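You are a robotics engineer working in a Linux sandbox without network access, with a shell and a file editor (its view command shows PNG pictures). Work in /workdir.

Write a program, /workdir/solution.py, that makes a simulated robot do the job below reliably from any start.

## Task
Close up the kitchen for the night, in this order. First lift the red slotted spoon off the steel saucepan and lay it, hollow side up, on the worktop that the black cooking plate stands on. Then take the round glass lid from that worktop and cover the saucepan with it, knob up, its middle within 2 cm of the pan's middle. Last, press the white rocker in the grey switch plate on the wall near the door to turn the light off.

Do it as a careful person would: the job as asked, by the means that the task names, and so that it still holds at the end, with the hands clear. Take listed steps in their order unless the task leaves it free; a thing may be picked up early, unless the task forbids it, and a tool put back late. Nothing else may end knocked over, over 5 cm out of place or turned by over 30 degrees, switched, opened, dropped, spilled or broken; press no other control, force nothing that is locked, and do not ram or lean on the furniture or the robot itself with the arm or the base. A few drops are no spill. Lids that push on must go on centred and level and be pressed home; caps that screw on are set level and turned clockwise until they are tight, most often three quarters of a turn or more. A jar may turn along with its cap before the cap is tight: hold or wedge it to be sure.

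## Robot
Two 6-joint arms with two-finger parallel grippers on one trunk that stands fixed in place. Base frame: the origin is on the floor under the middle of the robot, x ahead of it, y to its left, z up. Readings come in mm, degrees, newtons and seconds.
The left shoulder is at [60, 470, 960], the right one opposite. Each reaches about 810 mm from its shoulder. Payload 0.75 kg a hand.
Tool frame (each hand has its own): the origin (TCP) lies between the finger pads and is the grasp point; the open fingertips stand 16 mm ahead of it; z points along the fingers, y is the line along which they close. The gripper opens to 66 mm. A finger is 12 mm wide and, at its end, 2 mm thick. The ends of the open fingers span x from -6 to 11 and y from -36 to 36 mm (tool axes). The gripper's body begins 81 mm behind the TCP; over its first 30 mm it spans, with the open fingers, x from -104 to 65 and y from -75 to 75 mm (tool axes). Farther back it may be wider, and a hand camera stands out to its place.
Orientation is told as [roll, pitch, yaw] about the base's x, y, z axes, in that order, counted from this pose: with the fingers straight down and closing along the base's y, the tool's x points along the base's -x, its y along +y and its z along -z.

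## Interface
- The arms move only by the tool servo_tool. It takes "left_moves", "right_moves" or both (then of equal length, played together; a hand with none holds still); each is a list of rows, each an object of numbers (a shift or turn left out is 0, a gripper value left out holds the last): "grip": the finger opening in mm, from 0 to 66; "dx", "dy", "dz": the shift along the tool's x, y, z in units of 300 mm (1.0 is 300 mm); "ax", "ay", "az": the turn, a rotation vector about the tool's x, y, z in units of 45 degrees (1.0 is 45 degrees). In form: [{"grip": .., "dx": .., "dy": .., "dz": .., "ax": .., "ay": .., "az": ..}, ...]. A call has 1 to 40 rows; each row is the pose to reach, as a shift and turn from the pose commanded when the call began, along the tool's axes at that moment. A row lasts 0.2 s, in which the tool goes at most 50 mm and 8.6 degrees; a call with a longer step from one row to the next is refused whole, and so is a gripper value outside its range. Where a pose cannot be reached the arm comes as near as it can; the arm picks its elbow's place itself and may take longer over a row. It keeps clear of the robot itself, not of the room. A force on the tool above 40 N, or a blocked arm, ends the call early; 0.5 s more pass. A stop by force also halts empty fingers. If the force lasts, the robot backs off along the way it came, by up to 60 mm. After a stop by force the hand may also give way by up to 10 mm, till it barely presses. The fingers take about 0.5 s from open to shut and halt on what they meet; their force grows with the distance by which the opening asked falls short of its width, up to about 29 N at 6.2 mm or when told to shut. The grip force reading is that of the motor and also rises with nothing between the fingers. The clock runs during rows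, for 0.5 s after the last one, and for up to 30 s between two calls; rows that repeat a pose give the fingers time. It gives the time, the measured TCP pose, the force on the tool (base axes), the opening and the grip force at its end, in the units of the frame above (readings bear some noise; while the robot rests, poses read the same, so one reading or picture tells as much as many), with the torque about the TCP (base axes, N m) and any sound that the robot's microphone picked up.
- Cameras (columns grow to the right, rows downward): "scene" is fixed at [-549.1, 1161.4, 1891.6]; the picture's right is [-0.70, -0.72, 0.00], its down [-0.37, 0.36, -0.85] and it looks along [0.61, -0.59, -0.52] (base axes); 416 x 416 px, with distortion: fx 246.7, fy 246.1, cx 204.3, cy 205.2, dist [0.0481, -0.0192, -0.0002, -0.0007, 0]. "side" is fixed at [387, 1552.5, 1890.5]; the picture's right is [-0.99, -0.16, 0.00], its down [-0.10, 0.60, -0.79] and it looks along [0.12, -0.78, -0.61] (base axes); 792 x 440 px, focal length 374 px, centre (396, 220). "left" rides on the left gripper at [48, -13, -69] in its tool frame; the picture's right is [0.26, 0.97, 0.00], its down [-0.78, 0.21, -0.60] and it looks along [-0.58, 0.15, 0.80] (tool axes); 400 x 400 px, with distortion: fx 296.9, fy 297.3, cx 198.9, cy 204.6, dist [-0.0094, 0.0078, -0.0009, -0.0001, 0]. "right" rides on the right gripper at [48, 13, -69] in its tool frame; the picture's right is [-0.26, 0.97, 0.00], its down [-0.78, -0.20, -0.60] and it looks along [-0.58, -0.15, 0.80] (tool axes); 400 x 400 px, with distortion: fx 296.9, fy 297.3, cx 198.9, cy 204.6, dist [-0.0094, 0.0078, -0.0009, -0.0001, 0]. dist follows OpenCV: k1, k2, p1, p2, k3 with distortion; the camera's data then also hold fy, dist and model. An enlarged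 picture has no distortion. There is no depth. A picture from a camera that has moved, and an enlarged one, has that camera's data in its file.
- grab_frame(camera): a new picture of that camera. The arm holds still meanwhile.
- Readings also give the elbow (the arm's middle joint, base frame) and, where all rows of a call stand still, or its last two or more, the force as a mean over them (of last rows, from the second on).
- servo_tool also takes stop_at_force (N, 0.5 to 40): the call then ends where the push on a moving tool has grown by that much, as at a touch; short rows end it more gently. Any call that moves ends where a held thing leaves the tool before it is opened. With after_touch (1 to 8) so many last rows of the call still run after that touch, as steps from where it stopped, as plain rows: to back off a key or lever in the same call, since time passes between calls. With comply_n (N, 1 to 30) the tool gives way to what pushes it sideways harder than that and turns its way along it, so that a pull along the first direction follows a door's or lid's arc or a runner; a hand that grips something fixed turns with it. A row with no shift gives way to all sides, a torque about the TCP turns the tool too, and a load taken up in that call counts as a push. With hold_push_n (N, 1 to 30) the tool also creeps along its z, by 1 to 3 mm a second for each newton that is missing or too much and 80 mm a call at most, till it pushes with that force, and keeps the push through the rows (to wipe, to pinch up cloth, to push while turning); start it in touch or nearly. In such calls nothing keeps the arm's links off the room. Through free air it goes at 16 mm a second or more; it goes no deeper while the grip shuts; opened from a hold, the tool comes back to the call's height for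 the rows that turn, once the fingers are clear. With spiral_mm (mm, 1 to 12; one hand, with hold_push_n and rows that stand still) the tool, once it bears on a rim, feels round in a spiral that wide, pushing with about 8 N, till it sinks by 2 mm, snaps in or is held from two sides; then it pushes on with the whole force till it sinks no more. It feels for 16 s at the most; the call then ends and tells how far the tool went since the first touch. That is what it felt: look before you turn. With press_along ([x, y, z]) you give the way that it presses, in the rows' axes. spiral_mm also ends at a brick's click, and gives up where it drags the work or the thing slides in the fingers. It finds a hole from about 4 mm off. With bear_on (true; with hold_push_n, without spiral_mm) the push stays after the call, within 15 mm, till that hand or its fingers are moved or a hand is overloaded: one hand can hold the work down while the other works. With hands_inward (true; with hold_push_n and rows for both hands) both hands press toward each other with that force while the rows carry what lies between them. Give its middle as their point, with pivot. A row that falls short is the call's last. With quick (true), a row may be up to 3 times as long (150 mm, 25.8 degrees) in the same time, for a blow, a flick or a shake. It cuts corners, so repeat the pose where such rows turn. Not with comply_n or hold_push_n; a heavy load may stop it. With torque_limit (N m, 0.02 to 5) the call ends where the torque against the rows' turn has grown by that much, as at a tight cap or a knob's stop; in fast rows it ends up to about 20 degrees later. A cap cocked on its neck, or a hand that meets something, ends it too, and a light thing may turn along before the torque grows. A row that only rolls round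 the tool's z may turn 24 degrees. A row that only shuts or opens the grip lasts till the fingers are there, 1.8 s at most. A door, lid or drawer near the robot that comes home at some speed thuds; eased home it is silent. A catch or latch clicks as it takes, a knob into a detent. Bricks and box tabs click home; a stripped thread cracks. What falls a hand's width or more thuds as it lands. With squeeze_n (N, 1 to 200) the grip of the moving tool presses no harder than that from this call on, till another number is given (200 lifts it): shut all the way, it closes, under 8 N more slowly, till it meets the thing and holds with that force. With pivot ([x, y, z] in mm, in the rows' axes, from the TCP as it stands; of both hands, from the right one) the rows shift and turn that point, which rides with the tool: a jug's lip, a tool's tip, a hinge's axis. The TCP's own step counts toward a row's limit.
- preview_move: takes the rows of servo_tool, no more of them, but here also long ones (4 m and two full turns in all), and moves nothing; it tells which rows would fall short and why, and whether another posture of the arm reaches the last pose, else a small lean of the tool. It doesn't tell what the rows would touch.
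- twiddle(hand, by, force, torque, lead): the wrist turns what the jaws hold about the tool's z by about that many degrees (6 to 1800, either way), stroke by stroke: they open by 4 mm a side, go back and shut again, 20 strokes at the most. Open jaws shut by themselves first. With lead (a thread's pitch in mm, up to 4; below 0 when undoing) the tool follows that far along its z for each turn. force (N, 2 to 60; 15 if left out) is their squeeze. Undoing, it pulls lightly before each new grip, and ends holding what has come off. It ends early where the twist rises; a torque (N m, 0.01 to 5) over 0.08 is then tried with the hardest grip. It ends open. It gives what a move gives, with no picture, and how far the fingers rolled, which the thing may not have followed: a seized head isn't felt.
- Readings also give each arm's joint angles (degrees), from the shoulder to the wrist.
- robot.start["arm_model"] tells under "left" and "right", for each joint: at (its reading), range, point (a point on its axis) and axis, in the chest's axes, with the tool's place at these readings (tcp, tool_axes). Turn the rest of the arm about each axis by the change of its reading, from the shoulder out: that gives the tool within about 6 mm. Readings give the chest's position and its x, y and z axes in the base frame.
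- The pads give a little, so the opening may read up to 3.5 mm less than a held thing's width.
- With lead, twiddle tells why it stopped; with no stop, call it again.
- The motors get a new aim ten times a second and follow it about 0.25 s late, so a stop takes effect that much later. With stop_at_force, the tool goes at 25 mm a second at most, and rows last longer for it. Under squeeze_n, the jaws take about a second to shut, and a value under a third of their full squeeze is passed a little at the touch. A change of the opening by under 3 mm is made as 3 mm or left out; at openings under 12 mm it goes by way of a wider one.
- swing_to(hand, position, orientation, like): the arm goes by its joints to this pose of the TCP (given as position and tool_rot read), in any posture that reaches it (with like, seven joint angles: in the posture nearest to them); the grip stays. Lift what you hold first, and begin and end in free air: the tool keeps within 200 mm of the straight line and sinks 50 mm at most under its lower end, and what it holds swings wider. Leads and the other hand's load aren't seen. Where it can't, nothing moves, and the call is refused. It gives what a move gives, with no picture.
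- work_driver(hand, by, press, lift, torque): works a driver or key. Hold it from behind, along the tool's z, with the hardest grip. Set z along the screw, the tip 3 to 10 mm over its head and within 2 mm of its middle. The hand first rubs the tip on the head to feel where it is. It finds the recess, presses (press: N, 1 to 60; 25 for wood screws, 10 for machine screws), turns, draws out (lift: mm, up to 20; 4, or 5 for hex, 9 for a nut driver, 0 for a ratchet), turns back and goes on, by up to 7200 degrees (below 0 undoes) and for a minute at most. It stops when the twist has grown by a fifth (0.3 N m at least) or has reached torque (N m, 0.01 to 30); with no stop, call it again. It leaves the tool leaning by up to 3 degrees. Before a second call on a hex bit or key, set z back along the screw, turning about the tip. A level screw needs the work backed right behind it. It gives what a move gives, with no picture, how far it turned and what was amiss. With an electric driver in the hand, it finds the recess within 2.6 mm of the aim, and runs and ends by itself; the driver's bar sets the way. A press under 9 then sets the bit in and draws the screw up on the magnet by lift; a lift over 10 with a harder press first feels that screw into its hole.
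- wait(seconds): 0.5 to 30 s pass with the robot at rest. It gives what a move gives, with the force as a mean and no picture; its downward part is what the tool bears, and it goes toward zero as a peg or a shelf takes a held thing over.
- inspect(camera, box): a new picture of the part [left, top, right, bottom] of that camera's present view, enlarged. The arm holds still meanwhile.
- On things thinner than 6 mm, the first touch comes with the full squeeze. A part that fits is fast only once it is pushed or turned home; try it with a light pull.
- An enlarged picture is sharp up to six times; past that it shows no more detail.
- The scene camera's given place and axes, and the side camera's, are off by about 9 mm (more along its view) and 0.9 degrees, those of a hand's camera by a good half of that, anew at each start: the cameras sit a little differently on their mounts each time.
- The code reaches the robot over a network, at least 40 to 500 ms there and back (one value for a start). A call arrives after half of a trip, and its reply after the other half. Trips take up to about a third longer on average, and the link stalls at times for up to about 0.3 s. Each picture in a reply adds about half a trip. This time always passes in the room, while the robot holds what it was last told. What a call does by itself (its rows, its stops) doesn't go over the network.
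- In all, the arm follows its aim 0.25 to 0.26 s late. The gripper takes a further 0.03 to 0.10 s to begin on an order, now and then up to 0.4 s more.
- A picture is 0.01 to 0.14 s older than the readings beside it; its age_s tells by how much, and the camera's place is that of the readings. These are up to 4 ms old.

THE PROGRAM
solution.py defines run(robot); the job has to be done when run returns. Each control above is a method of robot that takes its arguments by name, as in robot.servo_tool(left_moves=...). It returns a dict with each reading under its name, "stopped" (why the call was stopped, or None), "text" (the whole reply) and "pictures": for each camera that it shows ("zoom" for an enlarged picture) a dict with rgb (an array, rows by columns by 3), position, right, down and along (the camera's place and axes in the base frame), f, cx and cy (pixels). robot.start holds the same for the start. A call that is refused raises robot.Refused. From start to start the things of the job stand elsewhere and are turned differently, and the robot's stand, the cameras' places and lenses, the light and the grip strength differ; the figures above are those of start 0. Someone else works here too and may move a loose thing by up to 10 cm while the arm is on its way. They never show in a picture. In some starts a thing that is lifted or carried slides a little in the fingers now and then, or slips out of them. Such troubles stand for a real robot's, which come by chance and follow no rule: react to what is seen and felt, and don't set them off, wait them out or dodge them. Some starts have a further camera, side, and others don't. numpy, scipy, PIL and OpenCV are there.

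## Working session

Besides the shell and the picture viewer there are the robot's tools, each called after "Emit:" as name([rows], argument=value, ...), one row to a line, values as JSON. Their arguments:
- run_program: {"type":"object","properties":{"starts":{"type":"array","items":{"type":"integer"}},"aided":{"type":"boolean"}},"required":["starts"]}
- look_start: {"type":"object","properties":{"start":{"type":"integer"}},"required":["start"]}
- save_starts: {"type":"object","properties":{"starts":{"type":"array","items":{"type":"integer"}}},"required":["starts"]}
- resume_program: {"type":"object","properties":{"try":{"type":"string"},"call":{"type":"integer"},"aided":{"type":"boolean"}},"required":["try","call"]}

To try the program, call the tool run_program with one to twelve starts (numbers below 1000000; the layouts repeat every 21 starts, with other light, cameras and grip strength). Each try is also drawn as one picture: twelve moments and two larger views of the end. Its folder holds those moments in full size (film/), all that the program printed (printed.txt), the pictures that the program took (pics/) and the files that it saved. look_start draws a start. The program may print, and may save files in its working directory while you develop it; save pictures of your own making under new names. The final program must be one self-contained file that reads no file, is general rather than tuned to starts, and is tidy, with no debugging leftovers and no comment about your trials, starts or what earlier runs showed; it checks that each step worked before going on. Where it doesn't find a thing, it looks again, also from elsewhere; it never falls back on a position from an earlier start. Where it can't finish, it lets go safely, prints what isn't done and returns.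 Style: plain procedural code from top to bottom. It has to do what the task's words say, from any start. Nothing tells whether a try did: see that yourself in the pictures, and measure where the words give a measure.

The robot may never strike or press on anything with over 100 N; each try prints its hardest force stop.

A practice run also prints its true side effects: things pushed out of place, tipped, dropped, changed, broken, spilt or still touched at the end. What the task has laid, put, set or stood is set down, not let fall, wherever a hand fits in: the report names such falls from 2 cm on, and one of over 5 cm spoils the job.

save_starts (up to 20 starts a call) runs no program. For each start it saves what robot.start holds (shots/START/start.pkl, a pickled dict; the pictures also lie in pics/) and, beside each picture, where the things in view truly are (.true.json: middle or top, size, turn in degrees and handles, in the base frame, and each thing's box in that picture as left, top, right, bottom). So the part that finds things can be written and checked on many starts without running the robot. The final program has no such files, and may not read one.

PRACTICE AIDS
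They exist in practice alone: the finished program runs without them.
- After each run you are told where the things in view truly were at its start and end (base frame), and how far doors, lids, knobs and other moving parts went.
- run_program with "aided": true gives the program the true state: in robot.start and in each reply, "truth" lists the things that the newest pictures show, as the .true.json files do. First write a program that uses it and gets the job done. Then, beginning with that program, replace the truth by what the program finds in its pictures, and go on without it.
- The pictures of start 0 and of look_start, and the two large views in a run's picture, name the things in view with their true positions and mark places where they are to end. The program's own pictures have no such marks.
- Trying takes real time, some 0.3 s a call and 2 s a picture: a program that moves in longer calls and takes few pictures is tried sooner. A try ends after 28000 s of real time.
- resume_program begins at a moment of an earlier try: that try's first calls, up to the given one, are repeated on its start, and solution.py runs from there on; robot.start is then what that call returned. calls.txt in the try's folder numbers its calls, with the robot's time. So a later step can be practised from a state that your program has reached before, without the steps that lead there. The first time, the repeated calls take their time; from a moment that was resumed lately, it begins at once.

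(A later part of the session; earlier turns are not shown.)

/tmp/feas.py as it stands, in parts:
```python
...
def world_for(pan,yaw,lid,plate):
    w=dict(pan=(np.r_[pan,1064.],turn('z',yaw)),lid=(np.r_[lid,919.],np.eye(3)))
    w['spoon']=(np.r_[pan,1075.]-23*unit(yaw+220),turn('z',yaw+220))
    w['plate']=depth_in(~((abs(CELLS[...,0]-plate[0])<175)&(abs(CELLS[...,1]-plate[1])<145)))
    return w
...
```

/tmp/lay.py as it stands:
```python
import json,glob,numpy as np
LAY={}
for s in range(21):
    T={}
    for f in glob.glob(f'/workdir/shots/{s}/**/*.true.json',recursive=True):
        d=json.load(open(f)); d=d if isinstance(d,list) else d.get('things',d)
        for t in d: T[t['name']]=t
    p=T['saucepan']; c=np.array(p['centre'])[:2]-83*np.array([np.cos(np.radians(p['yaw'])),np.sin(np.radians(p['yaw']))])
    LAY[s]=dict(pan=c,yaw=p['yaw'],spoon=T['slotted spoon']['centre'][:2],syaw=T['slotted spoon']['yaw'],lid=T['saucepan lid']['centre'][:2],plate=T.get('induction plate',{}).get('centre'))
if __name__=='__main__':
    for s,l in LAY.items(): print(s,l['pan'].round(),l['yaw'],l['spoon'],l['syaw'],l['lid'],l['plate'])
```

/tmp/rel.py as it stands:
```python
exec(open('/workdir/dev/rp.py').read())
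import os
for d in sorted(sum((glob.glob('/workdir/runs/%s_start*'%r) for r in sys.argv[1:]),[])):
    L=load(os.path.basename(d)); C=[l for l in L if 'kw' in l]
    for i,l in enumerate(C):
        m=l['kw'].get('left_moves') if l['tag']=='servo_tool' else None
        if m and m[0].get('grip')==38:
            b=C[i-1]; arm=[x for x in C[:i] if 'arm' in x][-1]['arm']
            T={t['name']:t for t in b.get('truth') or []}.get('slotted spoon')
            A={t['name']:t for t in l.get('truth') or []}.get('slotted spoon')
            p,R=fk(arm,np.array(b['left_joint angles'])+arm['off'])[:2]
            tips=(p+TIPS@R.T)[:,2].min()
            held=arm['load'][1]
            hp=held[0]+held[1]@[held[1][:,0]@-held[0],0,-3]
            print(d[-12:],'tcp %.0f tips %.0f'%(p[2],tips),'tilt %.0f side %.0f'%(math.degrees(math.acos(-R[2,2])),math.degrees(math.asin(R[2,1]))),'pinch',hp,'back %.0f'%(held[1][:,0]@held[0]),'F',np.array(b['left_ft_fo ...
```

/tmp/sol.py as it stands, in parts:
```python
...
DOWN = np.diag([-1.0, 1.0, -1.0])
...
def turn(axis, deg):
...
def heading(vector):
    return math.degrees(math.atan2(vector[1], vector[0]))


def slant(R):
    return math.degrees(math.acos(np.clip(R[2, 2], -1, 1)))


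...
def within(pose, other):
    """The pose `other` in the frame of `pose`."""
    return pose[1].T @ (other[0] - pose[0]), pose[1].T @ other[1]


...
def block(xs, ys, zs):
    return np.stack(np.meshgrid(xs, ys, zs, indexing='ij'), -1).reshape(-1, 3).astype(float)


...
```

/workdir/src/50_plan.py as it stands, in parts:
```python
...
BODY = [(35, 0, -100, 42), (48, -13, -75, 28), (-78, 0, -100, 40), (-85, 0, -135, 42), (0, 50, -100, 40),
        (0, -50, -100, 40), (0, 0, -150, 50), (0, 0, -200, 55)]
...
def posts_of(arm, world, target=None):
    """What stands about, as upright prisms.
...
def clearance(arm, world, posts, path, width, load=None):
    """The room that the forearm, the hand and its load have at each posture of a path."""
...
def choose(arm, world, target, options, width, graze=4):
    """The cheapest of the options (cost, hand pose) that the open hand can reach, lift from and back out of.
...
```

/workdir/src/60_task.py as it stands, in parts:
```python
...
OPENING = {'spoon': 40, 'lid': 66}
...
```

```bash
cd /workdir && python3 /tmp/rel.py 033; for s in 239 260 281 302 323 344; do echo == $s; grep '^grip 0\|held.*spoon\|!! call\|choose spoon [0-9][0-9]\|LID\|PRESS' runs/033_start$s/trace.txt | grep -v 'heard: click\|> 0.0' | sed 's/  */ /g' | cut -c1-150; done
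```

```text
033_start239 tcp 941 tips 914 tilt 53 side 34 pinch [ 1.1 -2.5  1.6] back 52 F [4. 2. 6.] (937.0, [894.0, 979.0], 19) 922.0
033_start260 tcp 939 tips 912 tilt 56 side 38 pinch [ 5.2 -0.7  7.2] back 41 F [3. 3. 6.] (938.0, [895.0, 982.0], 51) 922.0
033_start281 tcp 941 tips 916 tilt 51 side 29 pinch [ 5.6 -2.   7.6] back 49 F [4. 2. 6.] (933.0, [902.0, 963.0], 7) 922.0
033_start302 tcp 939 tips 913 tilt 50 side 29 pinch [ 5.6 -0.7  8.2] back 47 F [6. 1. 5.] (932.0, [902.0, 961.0], 8) 922.0
033_start323 tcp 940 tips 914 tilt 51 side 30 pinch [ 4.4 -1.7  6.2] back 47 F [5. 1. 5.] (932.0, [905.0, 958.0], 5) 922.0
033_start344 tcp 939 tips 913 tilt 52 side 30 pinch [ 4.9 -1.4  6.7] back 54 F [2. 4. 6.] (931.0, [905.0, 957.0], 5) 922.0
== 239
choose spoon 10500 [ -4. 38. 0. 40. -0. 57. -45.] [ 724. 517.7 1078.3] 0.3s
grip 0 -> 15.8 tcp [ 725.6 516.2 1076.4]
held 32 spoon sc0.44 n31 [6 0 6] p[ 42. -1.1 -29.8] sl133.0 w 15.8 change [ 3.1 -3. -2.6] [ 5.3 0.1 -0.7] slant now 5.2 true tilt 8
choose spoon 2863 [-28. 34. 0. 79. -11. 15. -32.] [633.1 781.4 938.6] 0.1s
held 35 spoon sc0.43 n28 [3 0 7] p[ 39.5 -0.2 -18.1] sl139.2 w 14.5 change [-2.5 1. 11.7] [-4.1 4.6 -2.6] slant now 12.5 true tilt 20
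choose spoon 2863 [-28. 34. 0. 79. -11. 15. -32.] [633.1 781.4 938.6] 0.1s
grip 0 -> 38.9 tcp [562.4 931.3 961.1]
LID OK [1.5 1.6 3.5] slant 0.3 true [1. 0.5 6. ] 0
PRESS True [-1.7 1. 1.1] [ 4.5 4.1 -7.6]
== 260
choose spoon 10500 [ -4. 37. 0. 41. -0. 57. -45.] [ 722.3 513.7 1078.3] 0.3s
grip 0 -> 15.7 tcp [ 721.8 512. 1078.6]
held 28 spoon sc0.50 n31 [4 0 7] p[ 37.3 1.2 -18.9] sl129.7 w 15.7 change [-3.3 -1.8 4.4] [ 9.1 -0.6 0. ] slant now 8.8 true tilt 18
choose spoon 2965 [ -41. 24. 0. 98. 75. 33. -145.] [551.8 756.2 938.9] 0.2s
held 32 spoon sc0.43 n20 [7 0 7] p[ 31.6 1.3 -14.3] sl133.5 w 10.4 change [-5.8 0.1 4.5] [-1.6 3.7 -1.7] slant now 10.7 true tilt 48
choose spoon 2965 [ -41. 24. 0. 98. 75. 33. -145.] [551.8 756.2 938.9] 0.2s
grip 0 -> 38.4 tcp [563.1 928.7 960.1]
LID OK [-2.4 0.5 3.5] slant 0.3 true [-1. 0.5 7. ] 0
PRESS True [0.9 1.2 1. ] [-1.7 0.3 4.7]
== 281
choose spoon 10500 [ -4. 38. 0. 41. -0. 57. -45.] [ 722.9 513.4 1078.8] 0.3s
grip 0 -> 17.4 tcp [ 722.6 511.5 1082.3]
held 31 spoon sc0.44 n29 [5 0 6] p[ 41.6 0.7 -18.2] sl140.5 w 17.4 change [-1.6 1.4 5. ] [-8.7 1.4 -1.3] slant now 8.9 true tilt 4
choose spoon 2890 [-28. 32. 0. 81. 4. 16. -44.] [629.1 765.9 937.8] 0.0s
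held 34 spoon sc0.42 n26 [3 0 6] p[ 44.3 -0.1 -21.4] sl135.9 w 17.4 change [1.1 0.6 1.7] [ 0.2 1.4 -0.5] slant now 8.1 true tilt 8
choose spoon 2890 [-28. 32. 0. 81. 4. 16. -44.] [629.1 765.9 937.8] 0.0s
grip 0 -> 38.5 tcp [564.6 923.5 960.6]
 !! call 54 stopped in row 1 (left hand): the held thing left the tool; the commanded pose is now the measured one []
grip 0 -> 38.0 tcp [564.7 929.2 960.5]
LID OK [2.1 1.7 3.8] slant 0.4 true [1. 0.5 7. ] 0
PRESS True [-2. 11.9 0.9] [ 2.3 4.1 10.5]
== 302
choose spoon 10500 [ -4. 38. 0. 41. -0. 57. -45.] [ 723.4 514.1 1078.8] 0.3s
grip 0 -> 17.4 tcp [ 724.6 514.1 1081.2]
held 30 spoon sc0.42 n32 [4 0 6] p[ 42.6 0.4 -20.5] sl136.4 w 17.4 change [0.8 1.8 1.6] [-1.8 1. -0.8] slant now 0.5 true tilt 6
choose spoon 2938 [-27. 34. 0. 77. -0. 20. -38.] [639.2 764.7 937.9] 0.1s
held 33 spoon sc0.43 n31 [3 0 7] p[ 43.5 0.2 -22.1] sl136.2 w 17.3 change [ 0.8 -0.2 -1.7] [0.4 0. 0.1] slant now 7.2 true tilt 9
choose spoon 2932 [-27. 35. 0. 76. -1. 19. -38.] [641. 765.1 937.9] 0.1s
grip 0 -> 38.9 tcp [564.5 928.6 962.4]
LID OK [-0.9 -1.6 4.3] slant 0.1 true [ 0. -0.5 6. ] 0
PRESS True [-0.7 1. -1.2] [ 5.2 3.8 -8.1]
== 323
choose spoon 10500 [ -4. 37. 0. 42. -0. 57. -45.] [ 721.2 515.2 1079.2] 0.3s
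grip 0 -> 17.6 tcp [ 723.6 514.2 1081.2]
held 29 spoon sc0.42 n28 [4 0 5] p[ 41.6 0.3 -15.3] sl140.8 w 17.6 change [0.3 1.1 8.3] [-8.7 1.4 -1.2] slant now 8.5 true tilt 1
choose spoon 3012 [-28. 32. 0. 81. 3. 16. -44.] [628.1 766.5 937.9] 0.1s
held 34 spoon sc0.48 n34 [4 0 7] p[ 44.4 -0.6 -19.9] sl135.8 w 17.6 change [3.1 0.3 3.7] [ 0.4 1. -0.4] slant now 8.8 true tilt 8
choose spoon 2985 [-27. 32. 0. 81. -1. 17. -39.] [628.1 764.1 938.1] 0.1s
grip 0 -> 38.6 tcp [562.6 928.8 960.8]
LID OK [2. 2.7 2.5] slant 0.3 true [1. 1.5 6. ] 0
PRESS True [-0.7 3.1 0.1] [ 4.4 3.2 -7. ]
== 344
choose spoon 10500 [ -5. 37. 0. 42. -0. 57. -45.] [ 720.5 524.8 1078.8] 0.3s
grip 0 -> 17.9 tcp [ 723.4 523.6 1081.5]
held 28 spoon sc0.49 n45 [5 0 7] p[ 46.7 0.4 -26.8] sl133.5 w 17.9 change [ 5.4 -0.3 -3.7] [2.4 0.3 0. ] slant now 3.8 true tilt 3
choose spoon 2947 [-31. 30. 0. 86. 36. 15. -82.] [608.8 770. 938.1] 0.1s
held 31 spoon sc0.49 n42 [5 0 6] p[ 46.7 0. -27. ] sl134.3 w 17.9 change [-0. -0.4 -0.2] [-1. 0.2 0.1] slant now 7.5 true tilt 8
choose spoon 2942 [-32. 30. 0. 86. 35. 17. -81.] [609. 770.4 938. ] 0.1s
grip 0 -> 38.2 tcp [556.4 937.6 958.1]
LID OK [-2.8 0.6 3.8] slant 0.3 true [0. 0.5 6. ] 0
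PRESS True [ 1.8 2.7 -2. ] [ 1.1 4.4 -12.9]
```

```bash
cd /workdir && cat > /tmp/t7.py <<'EOF'
__name__='x'
exec(open('/tmp/feas.py').read())
def grasps(world,skews,backs,csk=0.2,cside=0.15):
    p, R = world['spoon']
    level = turn('z', heading(R[:, 0])) @ turn('y', -math.degrees(math.asin(R[2, 0])))
    body, options = np.array(BODY), []
    for skew in skews:
      for tilt, side, flip in block(range(-60, 61, 5), range(-42, 43, 6), [0, 180]):
        T = level @ turn('z', flip+skew) @ turn('x', side) @ turn('y', -tilt) @ DOWN
        low = max(0, (body[:, 3] - body[:, :3] @ T[2]).max() - 8)
        for back, short, _ in block(backs, [3, 8], [0]):
            grasp = p + R @ [-back, 0, -2.5]
            cost = max(0.05 * (back - 58), 55 - back) + 0.5 * short
            cost += max(0.03 * (20 - tilt), 0.1 * (tilt - 20)) + cside * abs(side) + flip / 20 + 0.4 * low + csk*abs(skew)
            options.append((cost, (grasp - short * T[:, 2], T)))
    return options
def rep(w,o):
    p=choose(arm,w,'spoon',o,OPENING['spoon'])
    if not p: return 'none'
    h=within(w['spoon'],p['pose']); room=clearance(arm,w,posts_of(arm,w,'spoon'),[p['q']]+p['up']+p['back'],OPENING['spoon']).min()
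    return 'q%s at%s tilt%.0f side%.0f skew%.0f room%.0f q3min%.0f cost%.1f'%(p['q'][[1,3,4,5,6]].round().astype(int),h[0][[0,2]].round(),180-slant(p['pose'][1]),np.degrees(np.arcsin(h[1][2,1])),np.degrees(np.arcsin(h[1][0,1])),room,min(q[3] for q in p['up']+p['back']),p['cost'])
for s in (8,17,1,4):
    l=LAY[s]; w=world_for(l['pan'],l['yaw'],l['lid'],l['plate'])
    for sk in ((0,),(-10,10),(-15,15),(-20,20),(-25,25)):
        print(s,sk,rep(w,grasps(w,sk,[49,52,58,72,86,100])))
l=LAY[8]; w=world_for(l['pan'],l['yaw'],l['lid'],l['plate'])
for b in (-20,0,20,30,49,58,72): print('back',b,rep(w,[(c-max(0,55-b),h) for c,h in grasps(w,(0,),[b])]))
EOF
python3 /tmp/t7.py
```

```text
8 (0,) q[ 40  38  -1  58 -44] at[-47.   3.] tilt45 side30 skew-0 room-2 q3min28 cost30.9
8 (-10, 10) q[ 39  42 -12  54 -49] at[-50.  -0.] tilt48 side42 skew-7 room-4 q3min34 cost32.3
8 (-15, 15) q[ 42  35   9  58 -28] at[-56.  -0.] tilt46 side12 skew15 room-4 q3min25 cost29.1
8 (-20, 20) q[ 43  31 -13  64 124] at[-48.   3.] tilt44 side-42 skew15 room-0 q3min24 cost27.0
8 (-25, 25) q[ 44  29  -8  63 118] at[-54.   3.] tilt44 side-42 skew18 room-0 q3min20 cost25.9
17 (0,) q[22 64 -5 59 68] at[-101.   -0.] tilt36 side-30 skew0 room18 q3min54 cost8.3
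17 (-10, 10) q[25 57 -1 67 55] at[-101.    0.] tilt31 side-24 skew9 room18 q3min45 cost10.2
17 (-15, 15) q[23 62 -3 61 52] at[-101.   -0.] tilt34 side-24 skew14 room16 q3min52 cost11.1
17 (-20, 20) q[ 34  41 -13  83  45] at[-101.    0.] tilt26 side-6 skew20 room17 q3min30 cost11.8
17 (-25, 25) q[ 33  43 -11  81  39] at[-101.    0.] tilt26 side-6 skew25 room17 q3min33 cost12.4
1 (0,) q[ 34  40 -10  82  91] at[-87.   0.] tilt26 side-24 skew0 room14 q3min29 cost9.8
1 (-10, 10) q[33 43 -6 79 82] at[-100.    0.] tilt26 side-24 skew9 room16 q3min33 cost11.8
1 (-15, 15) q[ 30  49 -15  74  83] at[-101.    0.] tilt31 side-24 skew14 room16 q3min34 cost12.6
1 (-20, 20) q[ 34  43 -20  80  78] at[-101.    0.] tilt30 side-18 skew19 room19 q3min33 cost13.4
1 (-25, 25) q[ 34  41 -12  81  69] at[-101.    0.] tilt27 side-18 skew24 room18 q3min31 cost14.0
4 (0,) q[  21   62  -11   74 -154] at[-71.   0.] tilt25 side0 skew0 room4 q3min51 cost12.7
4 (-10, 10) q[  26   54  -15   80 -144] at[-85.   0.] tilt25 side0 skew-10 room10 q3min40 cost13.3
4 (-15, 15) q[  21   64  -21   74 -134] at[-71.   0.] tilt30 side0 skew-15 room-0 q3min53 cost14.1
4 (-20, 20) q[  26   56  -23   78 -131] at[-85.   0.] tilt30 side0 skew-20 room8 q3min44 cost14.5
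4 (-25, 25) q[  25   59  -29   76 -122] at[-84.  -0.] tilt35 side0 skew-25 room6 q3min48 cost14.9
back -20 q[ 37  37  -6  76 139] at[21.  0.] tilt31 side-24 skew-0 room3 q3min31 cost11.9
back 0 q[ 39  37 -22  72 145] at[ 1. -0.] tilt39 side-36 skew0 room5 q3min25 cost14.3
back 20 q[ 42  34 -28  70 147] at[-19.  -0.] tilt44 side-42 skew-0 room3 q3min28 cost16.1
back 30 q[ 39  40 -25  63 147] at[-27.   3.] tilt46 side-42 skew-0 room-1 q3min32 cost18.4
back 49 q[ 39  39   0  57 -45] at[-44.   3.] tilt45 side30 skew-0 room-2 q3min31 cost27.2
back 58 none
back 72 none
```

```bash
cd /workdir; cat build.sh; ./build.sh final; wc -l solution.py; head -50 solution.py; grep -n "open(\|pickle\|truth\|import " solution.py
```

```text
#!/bin/bash
cd /workdir; cat src/*.py > /tmp/sol.py
if [ "$1" = final ]; then cp /tmp/sol.py solution.py; else cat /tmp/sol.py dev/tail.py $1 > solution.py; fi
python3 -c "import ast;ast.parse(open('/workdir/solution.py').read())" && wc -l /tmp/sol.py
1342 /tmp/sol.py
1342 solution.py
"""Closes the kitchen for the night: spoon off the pan, lid on the pan, light off.

The left arm surveys the worktop with its hand camera, fits its own joint offsets to what it sees,
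and moves the spoon and the lid. The right arm finds the wall switch and presses it.
Units are mm and degrees. A pose is a pair (position, rotation matrix).
"""
import contextlib
import math

import cv2
import numpy as np
from scipy.optimize import least_squares

UP = np.array([0.0, 0.0, 1.0])
DOWN = np.diag([-1.0, 1.0, -1.0])
WORKTOP = 910.0
PLATE_TOP = WORKTOP + 65
# Height of each thing's origin at rest: the pan's rim, the lid's band, the spoon's shaft on the pan.
REST = {'pan': PLATE_TOP + 89, 'lid': WORKTOP + 9, 'spoon': PLATE_TOP + 99.5}
LID_SEAT = 6.0
# The heights at which they can lie level: on the worktop, on the cooking plate, on the pan.
LEVELS = {'lid': [WORKTOP + 9, PLATE_TOP + 9, REST['pan'] + LID_SEAT],
          'spoon': [WORKTOP + 9, PLATE_TOP + 9, REST['spoon']]}
KNOB = np.array([0.0, 0.0, 43.0])


# ---------------------------------------------------------------- geometry

def turn(axis, deg):
    i, j = [(1, 2), (2, 0), (0, 1)]['xyz'.index(axis)]
    R = np.eye(3)
    R[i, i] = R[j, j] = math.cos(math.radians(deg))
    R[j, i] = math.sin(math.radians(deg))
    R[i, j] = -R[j, i]
    return R


def spin(vector):
    return cv2.Rodrigues(np.radians(np.array(vector, float)))[0]


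def turn_between(A, B):
    return np.degrees(cv2.Rodrigues(A.T @ B)[0][:, 0])


def unit(deg):
    return turn('z', deg)[:, 0]


def heading(vector):
7:import contextlib
8:import math
10:import cv2
11:import numpy as np
12:from scipy.optimize import least_squares
```

Emit:
run_program(starts=[400])

```text
start 400: the program ran to its end; ended at 217 s after 95 calls; force stops 0; side effects: none; picture: runs/034_start400/film.png
truly, at the start (base frame, mm): slotted spoon middle [660.0, 509.0, 1078.0], turned 82.0 degrees; right sink unit worktop top [588.0, 678.0, 910.0], turned -90.0 degrees; saucepan lid middle [489.0, 989.0, 939.0], turned 8.0 degrees; saucepan middle [601.0, 476.0, 1024.0], turned -138.0 degrees; light switch rocker middle [0.0, -635.0, 1243.0], turned to 7.0 degrees (shut -7.0, open 7.0); induction plate heat dial middle [397.0, 420.0, 947.0], turned to 210.0 degrees (shut 210.0, open 0.0); induction plate middle [573.0, 500.0, 942.0], turned -90.0 degrees
truly, at the end (base frame, mm): slotted spoon middle [481.0, 748.0, 922.0], turned 0.0 degrees; right sink unit worktop top [588.0, 678.0, 910.0], turned -90.0 degrees; saucepan lid middle [663.0, 532.0, 1090.0], turned -37.0 degrees; saucepan middle [601.0, 476.0, 1024.0], turned -138.0 degrees; light switch rocker middle [0.0, -635.0, 1243.0], turned to -6.9 degrees (shut -7.0, open 7.0); induction plate middle [573.0, 500.0, 942.0], turned -90.0 degrees; induction plate heat dial middle [397.0, 420.0, 947.0], turned to 210.0 degrees (shut 210.0, open 0.0); induction plate plug middle [879.0, 700.0, 1080.0], turned -90.0 degrees; induction plate cord middle [826.0, 669.0, 945.0]
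truly, parts that move: light switch rocker turns from -7 (shut) to 7 (open) degrees: 7 at the start, -6.9 to 7 on the way, -6.9 at the end; induction plate heat dial turns from 210 (shut) to 0 (open) degrees: 210 at the start, 210 to 210 on the way, 210 at the end; top sink unit drawer slides from 0 (shut) to 475 (open) mm: 0 at the start, 0 to 0 on the way, 0 at the end; second sink unit drawer slides from 0 (shut) to 475 (open) mm: 0 at the start, 0 to 0 on the way, 0 at the end
Done: the spoon lies on the worktop, the lid is on the pan and the light is off.
```

Emit:
run_program(starts=[401,402,403,404,405,406,407,408,409,410])

```text
start 401: the program ran to its end; ended at 205 s after 89 calls; force stops 0; side effects: none; picture: runs/035_start401/film.png
truly, at the start (base frame, mm): slotted spoon middle [592.0, 418.0, 1078.0], turned 31.0 degrees; right sink unit worktop top [588.0, 678.0, 910.0], turned -90.0 degrees; saucepan lid middle [489.0, 870.0, 939.0], turned -93.0 degrees; saucepan middle [530.0, 443.0, 1024.0], turned 171.0 degrees; light switch rocker middle [0.0, -635.0, 1243.0], turned to 7.0 degrees (shut -7.0, open 7.0); induction plate heat dial middle [397.0, 420.0, 947.0], turned to 210.0 degrees (shut 210.0, open 0.0); induction plate middle [573.0, 500.0, 942.0], turned -90.0 degrees
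truly, at the end (base frame, mm): slotted spoon middle [625.0, 727.0, 922.0], turned 8.0 degrees; right sink unit worktop top [588.0, 678.0, 910.0], turned -90.0 degrees; saucepan lid middle [613.0, 430.0, 1090.0], turned -140.0 degrees; saucepan middle [530.0, 443.0, 1024.0], turned 171.0 degrees; light switch rocker middle [0.0, -635.0, 1243.0], turned to -7.0 degrees (shut -7.0, open 7.0); induction plate middle [573.0, 500.0, 942.0], turned -90.0 degrees; induction plate heat dial middle [397.0, 420.0, 947.0], turned to 210.0 degrees (shut 210.0, open 0.0)
truly, parts that move: light switch rocker turns from -7 (shut) to 7 (open) degrees: 7 at the start, -7 to 7 on the way, -7 at the end; induction plate heat dial turns from 210 (shut) to 0 (open) degrees: 210 at the start, 210 to 210 on the way, 210 at the end; top sink unit drawer slides from 0 (shut) to 475 (open) mm: 0 at the start, 0 to 0 on the way, 0 at the end; second sink unit drawer slides from 0 (shut) to 475 (open) mm: 0 at the start, 0 to 0 on the way, 0 at the end; third sink unit drawer slides from 0 (shut) to 475 (open) mm: 0 at the start, 0 to 0 on the way, 0 at the end
Done: the spoon lies on the worktop, the lid is on the pan and the light is off.

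start 402: the program ran to its end; ended at 279 s after 121 calls; force stops 0; side effects: none; picture: runs/035_start402/film.png
truly, at the start (base frame, mm): slotted spoon middle [646.0, 471.0, 1078.0], turned 48.0 degrees; right sink unit worktop top [638.0, 628.0, 910.0], turned -90.0 degrees; saucepan lid middle [552.0, 905.0, 939.0], turned -23.0 degrees; saucepan middle [579.0, 477.0, 1024.0], turned -172.0 degrees; light switch rocker middle [50.0, -685.0, 1243.0], turned to 7.0 degrees (shut -7.0, open 7.0); induction plate heat dial middle [447.0, 370.0, 947.0], turned to 210.0 degrees (shut 210.0, open 0.0); induction plate middle [623.0, 450.0, 942.0], turned -90.0 degrees
truly, at the end (base frame, mm): slotted spoon middle [549.0, 699.0, 922.0], turned 0.0 degrees; right sink unit worktop top [638.0, 628.0, 910.0], turned -90.0 degrees; saucepan lid middle [663.0, 490.0, 1090.0], turned -62.0 degrees; saucepan middle [580.0, 479.0, 1024.0], turned -173.0 degrees; light switch rocker middle [50.0, -685.0, 1243.0], turned to -6.9 degrees (shut -7.0, open 7.0); induction plate heat dial middle [447.0, 370.0, 947.0], turned to 210.0 degrees (shut 210.0, open 0.0); induction plate middle [623.0, 450.0, 942.0], turned -90.0 degrees; top sink unit drawer middle [575.0, 571.0, 787.0], slid to 0.0 (shut 0.0, open 475.0)
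truly, parts that move: light switch rocker turns from -7 (shut) to 7 (open) degrees: 7 at the start, -6.9 to 7 on the way, -6.9 at the end; induction plate heat dial turns from 210 (shut) to 0 (open) degrees: 210 at the start, 210 to 210 on the way, 210 at the end; top sink unit drawer slides from 0 (shut) to 475 (open) mm: 0 at the start, 0 to 0 on the way, 0 at the end; second sink unit drawer slides from 0 (shut) to 475 (open) mm: 0 at the start, 0 to 0 on the way, 0 at the end
Done: the spoon lies on the worktop, the lid is on the pan and the light is off.

start 403: the program ran to its end; ended at 206 s after 89 calls; force stops 0; side effects: none; picture: runs/035_start403/film.png
truly, at the start (base frame, mm): slotted spoon middle [533.0, 475.0, 1078.0], turned -155.0 degrees; right sink unit worktop top [588.0, 678.0, 910.0], turned -90.0 degrees; saucepan lid middle [485.0, 988.0, 939.0], turned 100.0 degrees; saucepan middle [592.0, 444.0, 1024.0], turned -15.0 degrees; light switch rocker middle [0.0, -635.0, 1243.0], turned to 7.0 degrees (shut -7.0, open 7.0); induction plate heat dial middle [397.0, 420.0, 947.0], turned to 210.0 degrees (shut 210.0, open 0.0); induction plate middle [573.0, 500.0, 942.0], turned -90.0 degrees
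truly, at the end (base frame, mm): slotted spoon middle [509.0, 745.0, 922.0], turned 177.0 degrees; right sink unit worktop top [588.0, 678.0, 910.0], turned -90.0 degrees; saucepan lid middle [512.0, 465.0, 1090.0], turned 49.0 degrees; saucepan middle [592.0, 444.0, 1024.0], turned -15.0 degrees; light switch rocker middle [0.0, -635.0, 1243.0], turned to -6.9 degrees (shut -7.0, open 7.0); induction plate heat dial middle [397.0, 420.0, 947.0], turned to 210.0 degrees (shut 210.0, open 0.0); induction plate middle [573.0, 500.0, 942.0], turned -90.0 degrees
truly, parts that move: light switch rocker turns from -7 (shut) to 7 (open) degrees: 7 at the start, -6.9 to 7 on the way, -6.9 at the end; induction plate heat dial turns from 210 (shut) to 0 (open) degrees: 210 at the start, 210 to 210 on the way, 210 at the end; top sink unit drawer slides from 0 (shut) to 475 (open) mm: 0 at the start, 0 to 0 on the way, 0 at the end
Done: the spoon lies on the worktop, the lid is on the pan and the light is off.

start 404: the program ran to its end; ended at 258 s after 115 calls; force stops 0; side effects: none; picture: runs/035_start404/film.png
truly, at the start (base frame, mm): slotted spoon middle [602.0, 350.0, 1078.0], turned 45.0 degrees; right sink unit worktop top [588.0, 578.0, 910.0], turned -90.0 degrees; saucepan lid middle [421.0, 812.0, 939.0], turned 144.0 degrees; saucepan middle [536.0, 359.0, 1024.0], turned -175.0 degrees; light switch rocker middle [0.0, -735.0, 1243.0], turned to 7.0 degrees (shut -7.0, open 7.0); induction plate heat dial middle [397.0, 320.0, 947.0], turned to 210.0 degrees (shut 210.0, open 0.0); induction plate middle [573.0, 400.0, 942.0], turned -90.0 degrees; top sink unit drawer middle [525.0, 521.0, 787.0], slid to 0.0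 (shut 0.0, open 475.0)
truly, at the end (base frame, mm): slotted spoon middle [502.0, 649.0, 922.0], turned 1.0 degrees; right sink unit worktop top [588.0, 578.0, 910.0], turned -90.0 degrees; saucepan lid middle [620.0, 366.0, 1090.0], turned 96.0 degrees; saucepan middle [536.0, 358.0, 1024.0], turned -175.0 degrees; light switch rocker middle [0.0, -735.0, 1243.0], turned to -7.0 degrees (shut -7.0, open 7.0); induction plate heat dial middle [397.0, 320.0, 947.0], turned to 210.0 degrees (shut 210.0, open 0.0); induction plate middle [573.0, 400.0, 942.0], turned -90.0 degrees; top sink unit drawer middle [525.0, 521.0, 787.0], slid to 0.0 (shut 0.0, open 475.0)
truly, parts that move: light switch rocker turns from -7 (shut) to 7 (open) degrees: 7 at the start, -7 to 7 on the way, -7 at the end; induction plate heat dial turns from 210 (shut) to 0 (open) degrees: 210 at the start, 210 to 210 on the way, 210 at the end; top sink unit drawer slides from 0 (shut) to 475 (open) mm: 0 at the start, 0 to 0 on the way, 0 at the end; second sink unit drawer slides from 0 (shut) to 475 (open) mm: 0 at the start, 0 to 0 on the way, 0 at the end
Done: the spoon lies on the worktop, the lid is on the pan and the light is off.

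start 405: the program ran to its end; ended at 187 s after 87 calls; force stops 0; side effects: none; picture: runs/035_start405/film.png
truly, at the start (base frame, mm): slotted spoon middle [531.0, 441.0, 1078.0], turned -30.0 degrees; right sink unit worktop top [588.0, 678.0, 910.0], turned -90.0 degrees; saucepan lid middle [492.0, 965.0, 939.0], turned -76.0 degrees; saucepan middle [523.0, 507.0, 1024.0], turned 110.0 degrees; light switch rocker middle [0.0, -635.0, 1243.0], turned to 7.0 degrees (shut -7.0, open 7.0); induction plate heat dial middle [397.0, 420.0, 947.0], turned to 210.0 degrees (shut 210.0, open 0.0); induction plate middle [573.0, 500.0, 942.0], turned -90.0 degrees
truly, at the end (base frame, mm): slotted spoon middle [555.0, 773.0, 922.0], turned -16.0 degrees; right sink unit worktop top [588.0, 678.0, 910.0], turned -90.0 degrees; saucepan lid middle [551.0, 430.0, 1091.0], turned -130.0 degrees; saucepan middle [523.0, 507.0, 1024.0], turned 110.0 degrees; light switch rocker middle [0.0, -635.0, 1243.0], turned to -6.9 degrees (shut -7.0, open 7.0); induction plate middle [573.0, 500.0, 942.0], turned -90.0 degrees; induction plate heat dial middle [397.0, 420.0, 947.0], turned to 210.0 degrees (shut 210.0, open 0.0)
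truly, parts that move: light switch rocker turns from -7 (shut) to 7 (open) degrees: 7 at the start, -6.9 to 7 on the way, -6.9 at the end; induction plate heat dial turns from 210 (shut) to 0 (open) degrees: 210 at the start, 210 to 210 on the way, 210 at the end; top sink unit drawer slides from 0 (shut) to 475 (open) mm: 0 at the start, 0 to 0 on the way, 0 at the end; second sink unit drawer slides from 0 (shut) to 475 (open) mm: 0 at the start, 0 to 0 on the way, 0 at the end
Done: the spoon lies on the worktop, the lid is on the pan and the light is off.

start 406: the program ran to its end; ended at 193 s after 95 calls; force stops 0; side effects: none; picture: runs/035_start406/film.png
truly, at the start (base frame, mm): slotted spoon middle [551.0, 539.0, 1078.0], turned 151.0 degrees; right sink unit worktop top [588.0, 678.0, 910.0], turned -90.0 degrees; saucepan lid middle [512.0, 773.0, 939.0], turned 101.0 degrees; saucepan middle [561.0, 473.0, 1024.0], turned -69.0 degrees; light switch rocker middle [0.0, -635.0, 1243.0], turned to 7.0 degrees (shut -7.0, open 7.0); induction plate heat dial middle [397.0, 420.0, 947.0], turned to 210.0 degrees (shut 210.0, open 0.0); induction plate middle [573.0, 500.0, 942.0], turned -90.0 degrees
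truly, at the end (base frame, mm): slotted spoon middle [351.0, 724.0, 922.0], turned 88.0 degrees; right sink unit worktop top [588.0, 678.0, 910.0], turned -90.0 degrees; saucepan lid middle [531.0, 550.0, 1090.0], turned 75.0 degrees; saucepan middle [561.0, 473.0, 1024.0], turned -69.0 degrees; light switch rocker middle [0.0, -635.0, 1243.0], turned to -6.9 degrees (shut -7.0, open 7.0); induction plate heat dial middle [397.0, 420.0, 947.0], turned to 210.0 degrees (shut 210.0, open 0.0); induction plate middle [573.0, 500.0, 942.0], turned -90.0 degrees
truly, parts that move: light switch rocker turns from -7 (shut) to 7 (open) degrees: 7 at the start, -6.9 to 7 on the way, -6.9 at the end; induction plate heat dial turns from 210 (shut) to 0 (open) degrees: 210 at the start, 210 to 210 on the way, 210 at the end; top sink unit drawer slides from 0 (shut) to 475 (open) mm: 0 at the start, 0 to 0 on the way, 0 at the end; second sink unit drawer slides from 0 (shut) to 475 (open) mm: 0 at the start, 0 to 0 on the way, 0 at the end
Done: the spoon lies on the worktop, the lid is on the pan and the light is off.

start 407: the program ran to its end; ended at 207 s after 91 calls; force stops 0; side effects: none; picture: runs/035_start407/film.png
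truly, at the start (base frame, mm): slotted spoon middle [690.0, 544.0, 1078.0], turned 149.0 degrees; right sink unit worktop top [688.0, 678.0, 910.0], turned -90.0 degrees; saucepan lid middle [565.0, 934.0, 939.0], turned -5.0 degrees; saucepan middle [697.0, 477.0, 1024.0], turned -71.0 degrees; light switch rocker middle [100.0, -635.0, 1243.0], turned to 7.0 degrees (shut -7.0, open 7.0); induction plate heat dial middle [497.0, 420.0, 947.0], turned to 210.0 degrees (shut 210.0, open 0.0); induction plate middle [673.0, 500.0, 942.0], turned -90.0 degrees
truly, at the end (base frame, mm): slotted spoon middle [592.0, 774.0, 922.0], turned 176.0 degrees; right sink unit worktop top [688.0, 678.0, 910.0], turned -90.0 degrees; saucepan lid middle [669.0, 556.0, 1090.0], turned -40.0 degrees; saucepan middle [697.0, 477.0, 1024.0], turned -71.0 degrees; light switch rocker middle [100.0, -635.0, 1243.0], turned to -6.9 degrees (shut -7.0, open 7.0); induction plate middle [673.0, 500.0, 942.0], turned -90.0 degrees; induction plate heat dial middle [497.0, 420.0, 947.0], turned to 210.0 degrees (shut 210.0, open 0.0)
truly, parts that move: light switch rocker turns from -7 (shut) to 7 (open) degrees: 7 at the start, -6.9 to 7 on the way, -6.9 at the end; induction plate heat dial turns from 210 (shut) to 0 (open) degrees: 210 at the start, 210 to 210 on the way, 210 at the end; top sink unit drawer slides from 0 (shut) to 475 (open) mm: 0 at the start, 0 to 0 on the way, 0 at the end; second sink unit drawer slides from 0 (shut) to 475 (open) mm: 0 at the start, 0 to 0 on the way, 0 at the end
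Done: the spoon lies on the worktop, the lid is on the pan and the light is off.

start 408: the program ran to its end; ended at 198 s after 87 calls; force stops 0; side effects: none; picture: runs/035_start408/film.png
truly, at the start (base frame, mm): slotted spoon middle [565.0, 352.0, 1078.0], turned -5.0 degrees; right sink unit worktop top [588.0, 578.0, 910.0], turned -90.0 degrees; saucepan lid middle [452.0, 838.0, 939.0], turned -169.0 degrees; saucepan middle [529.0, 408.0, 1024.0], turned 135.0 degrees; light switch rocker middle [0.0, -735.0, 1243.0], turned to 7.0 degrees (shut -7.0, open 7.0); induction plate heat dial middle [397.0, 320.0, 947.0], turned to 210.0 degrees (shut 210.0, open 0.0); induction plate middle [573.0, 400.0, 942.0], turned -90.0 degrees; top sink unit drawer middle [525.0, 521.0, 787.0], slid to 0.0 (shut 0.0, open 475.0)
truly, at the end (base frame, mm): slotted spoon middle [483.0, 667.0, 922.0], turned -7.0 degrees; right sink unit worktop top [588.0, 578.0, 910.0], turned -90.0 degrees; saucepan lid middle [588.0, 350.0, 1090.0], turned 135.0 degrees; saucepan middle [529.0, 408.0, 1024.0], turned 135.0 degrees; light switch rocker middle [0.0, -735.0, 1243.0], turned to -6.9 degrees (shut -7.0, open 7.0); induction plate heat dial middle [397.0, 320.0, 947.0], turned to 210.0 degrees (shut 210.0, open 0.0); induction plate middle [573.0, 400.0, 942.0], turned -90.0 degrees
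truly, parts that move: light switch rocker turns from -7 (shut) to 7 (open) degrees: 7 at the start, -6.9 to 7 on the way, -6.9 at the end; induction plate heat dial turns from 210 (shut) to 0 (open) degrees: 210 at the start, 210 to 210 on the way, 210 at the end; top sink unit drawer slides from 0 (shut) to 475 (open) mm: 0 at the start, 0 to 0 on the way, 0 at the end; second sink unit drawer slides from 0 (shut) to 475 (open) mm: 0 at the start, 0 to 0 on the way, 0 at the end
Done: the spoon lies on the worktop, the lid is on the pan and the light is off.

start 409: the program ran to its end; ended at 197 s after 89 calls; force stops 0; side effects: none; picture: runs/035_start409/film.png
truly, at the start (base frame, mm): slotted spoon middle [565.0, 380.0, 1078.0], turned -5.0 degrees; right sink unit worktop top [588.0, 628.0, 910.0], turned -90.0 degrees; saucepan lid middle [389.0, 942.0, 939.0], turned -77.0 degrees; saucepan middle [529.0, 437.0, 1024.0], turned 135.0 degrees; light switch rocker middle [0.0, -685.0, 1243.0], turned to 7.0 degrees (shut -7.0, open 7.0); induction plate heat dial middle [397.0, 370.0, 947.0], turned to 210.0 degrees (shut 210.0, open 0.0); induction plate middle [573.0, 450.0, 942.0], turned -90.0 degrees; top sink unit drawer middle [525.0, 571.0, 787.0], slid to 0.0 (shut 0.0, open 475.0)
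truly, at the end (base frame, mm): slotted spoon middle [477.0, 733.0, 922.0], turned -16.0 degrees; right sink unit worktop top [588.0, 628.0, 910.0], turned -90.0 degrees; saucepan lid middle [587.0, 378.0, 1091.0], turned -142.0 degrees; saucepan middle [529.0, 437.0, 1024.0], turned 135.0 degrees; light switch rocker middle [0.0, -685.0, 1243.0], turned to -6.9 degrees (shut -7.0, open 7.0); induction plate middle [573.0, 450.0, 942.0], turned -90.0 degrees; induction plate heat dial middle [397.0, 370.0, 947.0], turned to 210.0 degrees (shut 210.0, open 0.0)
truly, parts that move: light switch rocker turns from -7 (shut) to 7 (open) degrees: 7 at the start, -7 to 7 on the way, -6.9 at the end; induction plate heat dial turns from 210 (shut) to 0 (open) degrees: 210 at the start, 210 to 210 on the way, 210 at the end; top sink unit drawer slides from 0 (shut) to 475 (open) mm: 0 at the start, 0 to 0 on the way, 0 at the end; second sink unit drawer slides from 0 (shut) to 475 (open) mm: 0 at the start, 0 to 0 on the way, 0 at the end
Done: the spoon lies on the worktop, the lid is on the pan and the light is off.

start 410: the program ran to its end; ended at 211 s after 94 calls; force stops 0; side effects: none; picture: runs/035_start410/film.png
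truly, at the start (base frame, mm): slotted spoon middle [609.0, 419.0, 1078.0], turned 49.0 degrees; right sink unit worktop top [588.0, 578.0, 910.0], turned -90.0 degrees; saucepan lid middle [392.0, 730.0, 939.0], turned 10.0 degrees; saucepan middle [543.0, 424.0, 1024.0], turned -171.0 degrees; light switch rocker middle [0.0, -735.0, 1243.0], turned to 7.0 degrees (shut -7.0, open 7.0); induction plate heat dial middle [397.0, 320.0, 947.0], turned to 210.0 degrees (shut 210.0, open 0.0); induction plate middle [573.0, 400.0, 942.0], turned -90.0 degrees; top sink unit drawer middle [525.0, 521.0, 787.0], slid to 0.0 (shut 0.0, open 475.0)
truly, at the end (base frame, mm): slotted spoon middle [556.0, 761.0, 922.0], turned 104.0 degrees; right sink unit worktop top [588.0, 578.0, 910.0], turned -90.0 degrees; saucepan lid middle [625.0, 438.0, 1091.0], turned -30.0 degrees; saucepan middle [543.0, 424.0, 1024.0], turned -171.0 degrees; light switch rocker middle [0.0, -735.0, 1243.0], turned to -7.0 degrees (shut -7.0, open 7.0); induction plate middle [573.0, 400.0, 942.0], turned -90.0 degrees; induction plate heat dial middle [397.0, 320.0, 947.0], turned to 210.0 degrees (shut 210.0, open 0.0); induction plate plug middle [879.0, 600.0, 1080.0], turned -90.0 degrees
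truly, parts that move: light switch rocker turns from -7 (shut) to 7 (open) degrees: 7 at the start, -7 to 7 on the way, -7 at the end; induction plate heat dial turns from 210 (shut) to 0 (open) degrees: 210 at the start, 210 to 210 on the way, 210 at the end; top sink unit drawer slides from 0 (shut) to 475 (open) mm: 0 at the start, 0 to 0 on the way, 0 at the end; second sink unit drawer slides from 0 (shut) to 475 (open) mm: 0 at the start, 0 to 0 on the way, 0 at the end
Done: the spoon lies on the worktop, the lid is on the pan and the light is off.
```

```bash
cat > /tmp/off.py <<'E'
import math,sys
D={400:(663,532,601,476,-138),401:(613,430,530,443,171),402:(663,490,580,479,-173),403:(512,465,592,444,-15),404:(620,366,536,358,-175),405:(551,430,523,507,110),406:(531,550,561,473,-69),407:(669,556,697,477,-71),408:(588,350,529,408,135),409:(587,378,529,437,135),410:(625,438,543,424,-171)}
for k,(a,b,c,d,y) in D.items():
    print(k, round(math.hypot(a-(c-83*math.cos(math.radians(y))),b-(d-83*math.sin(math.radians(y)))),1))
E
python3 /tmp/off.py; ls /workdir/runs/035_start406; cat /workdir/runs/035_start402/printed.txt
```

```text
400 0.6
401 1.0
402 1.1
403 0.5
404 1.5
405 1.1
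406 0.6
407 1.1
408 0.8
409 0.8
410 1.0
calls.txt
film
film.png
pics
printed.txt
solution.py
Done: the spoon lies on the worktop, the lid is on the pan and the light is off.
```

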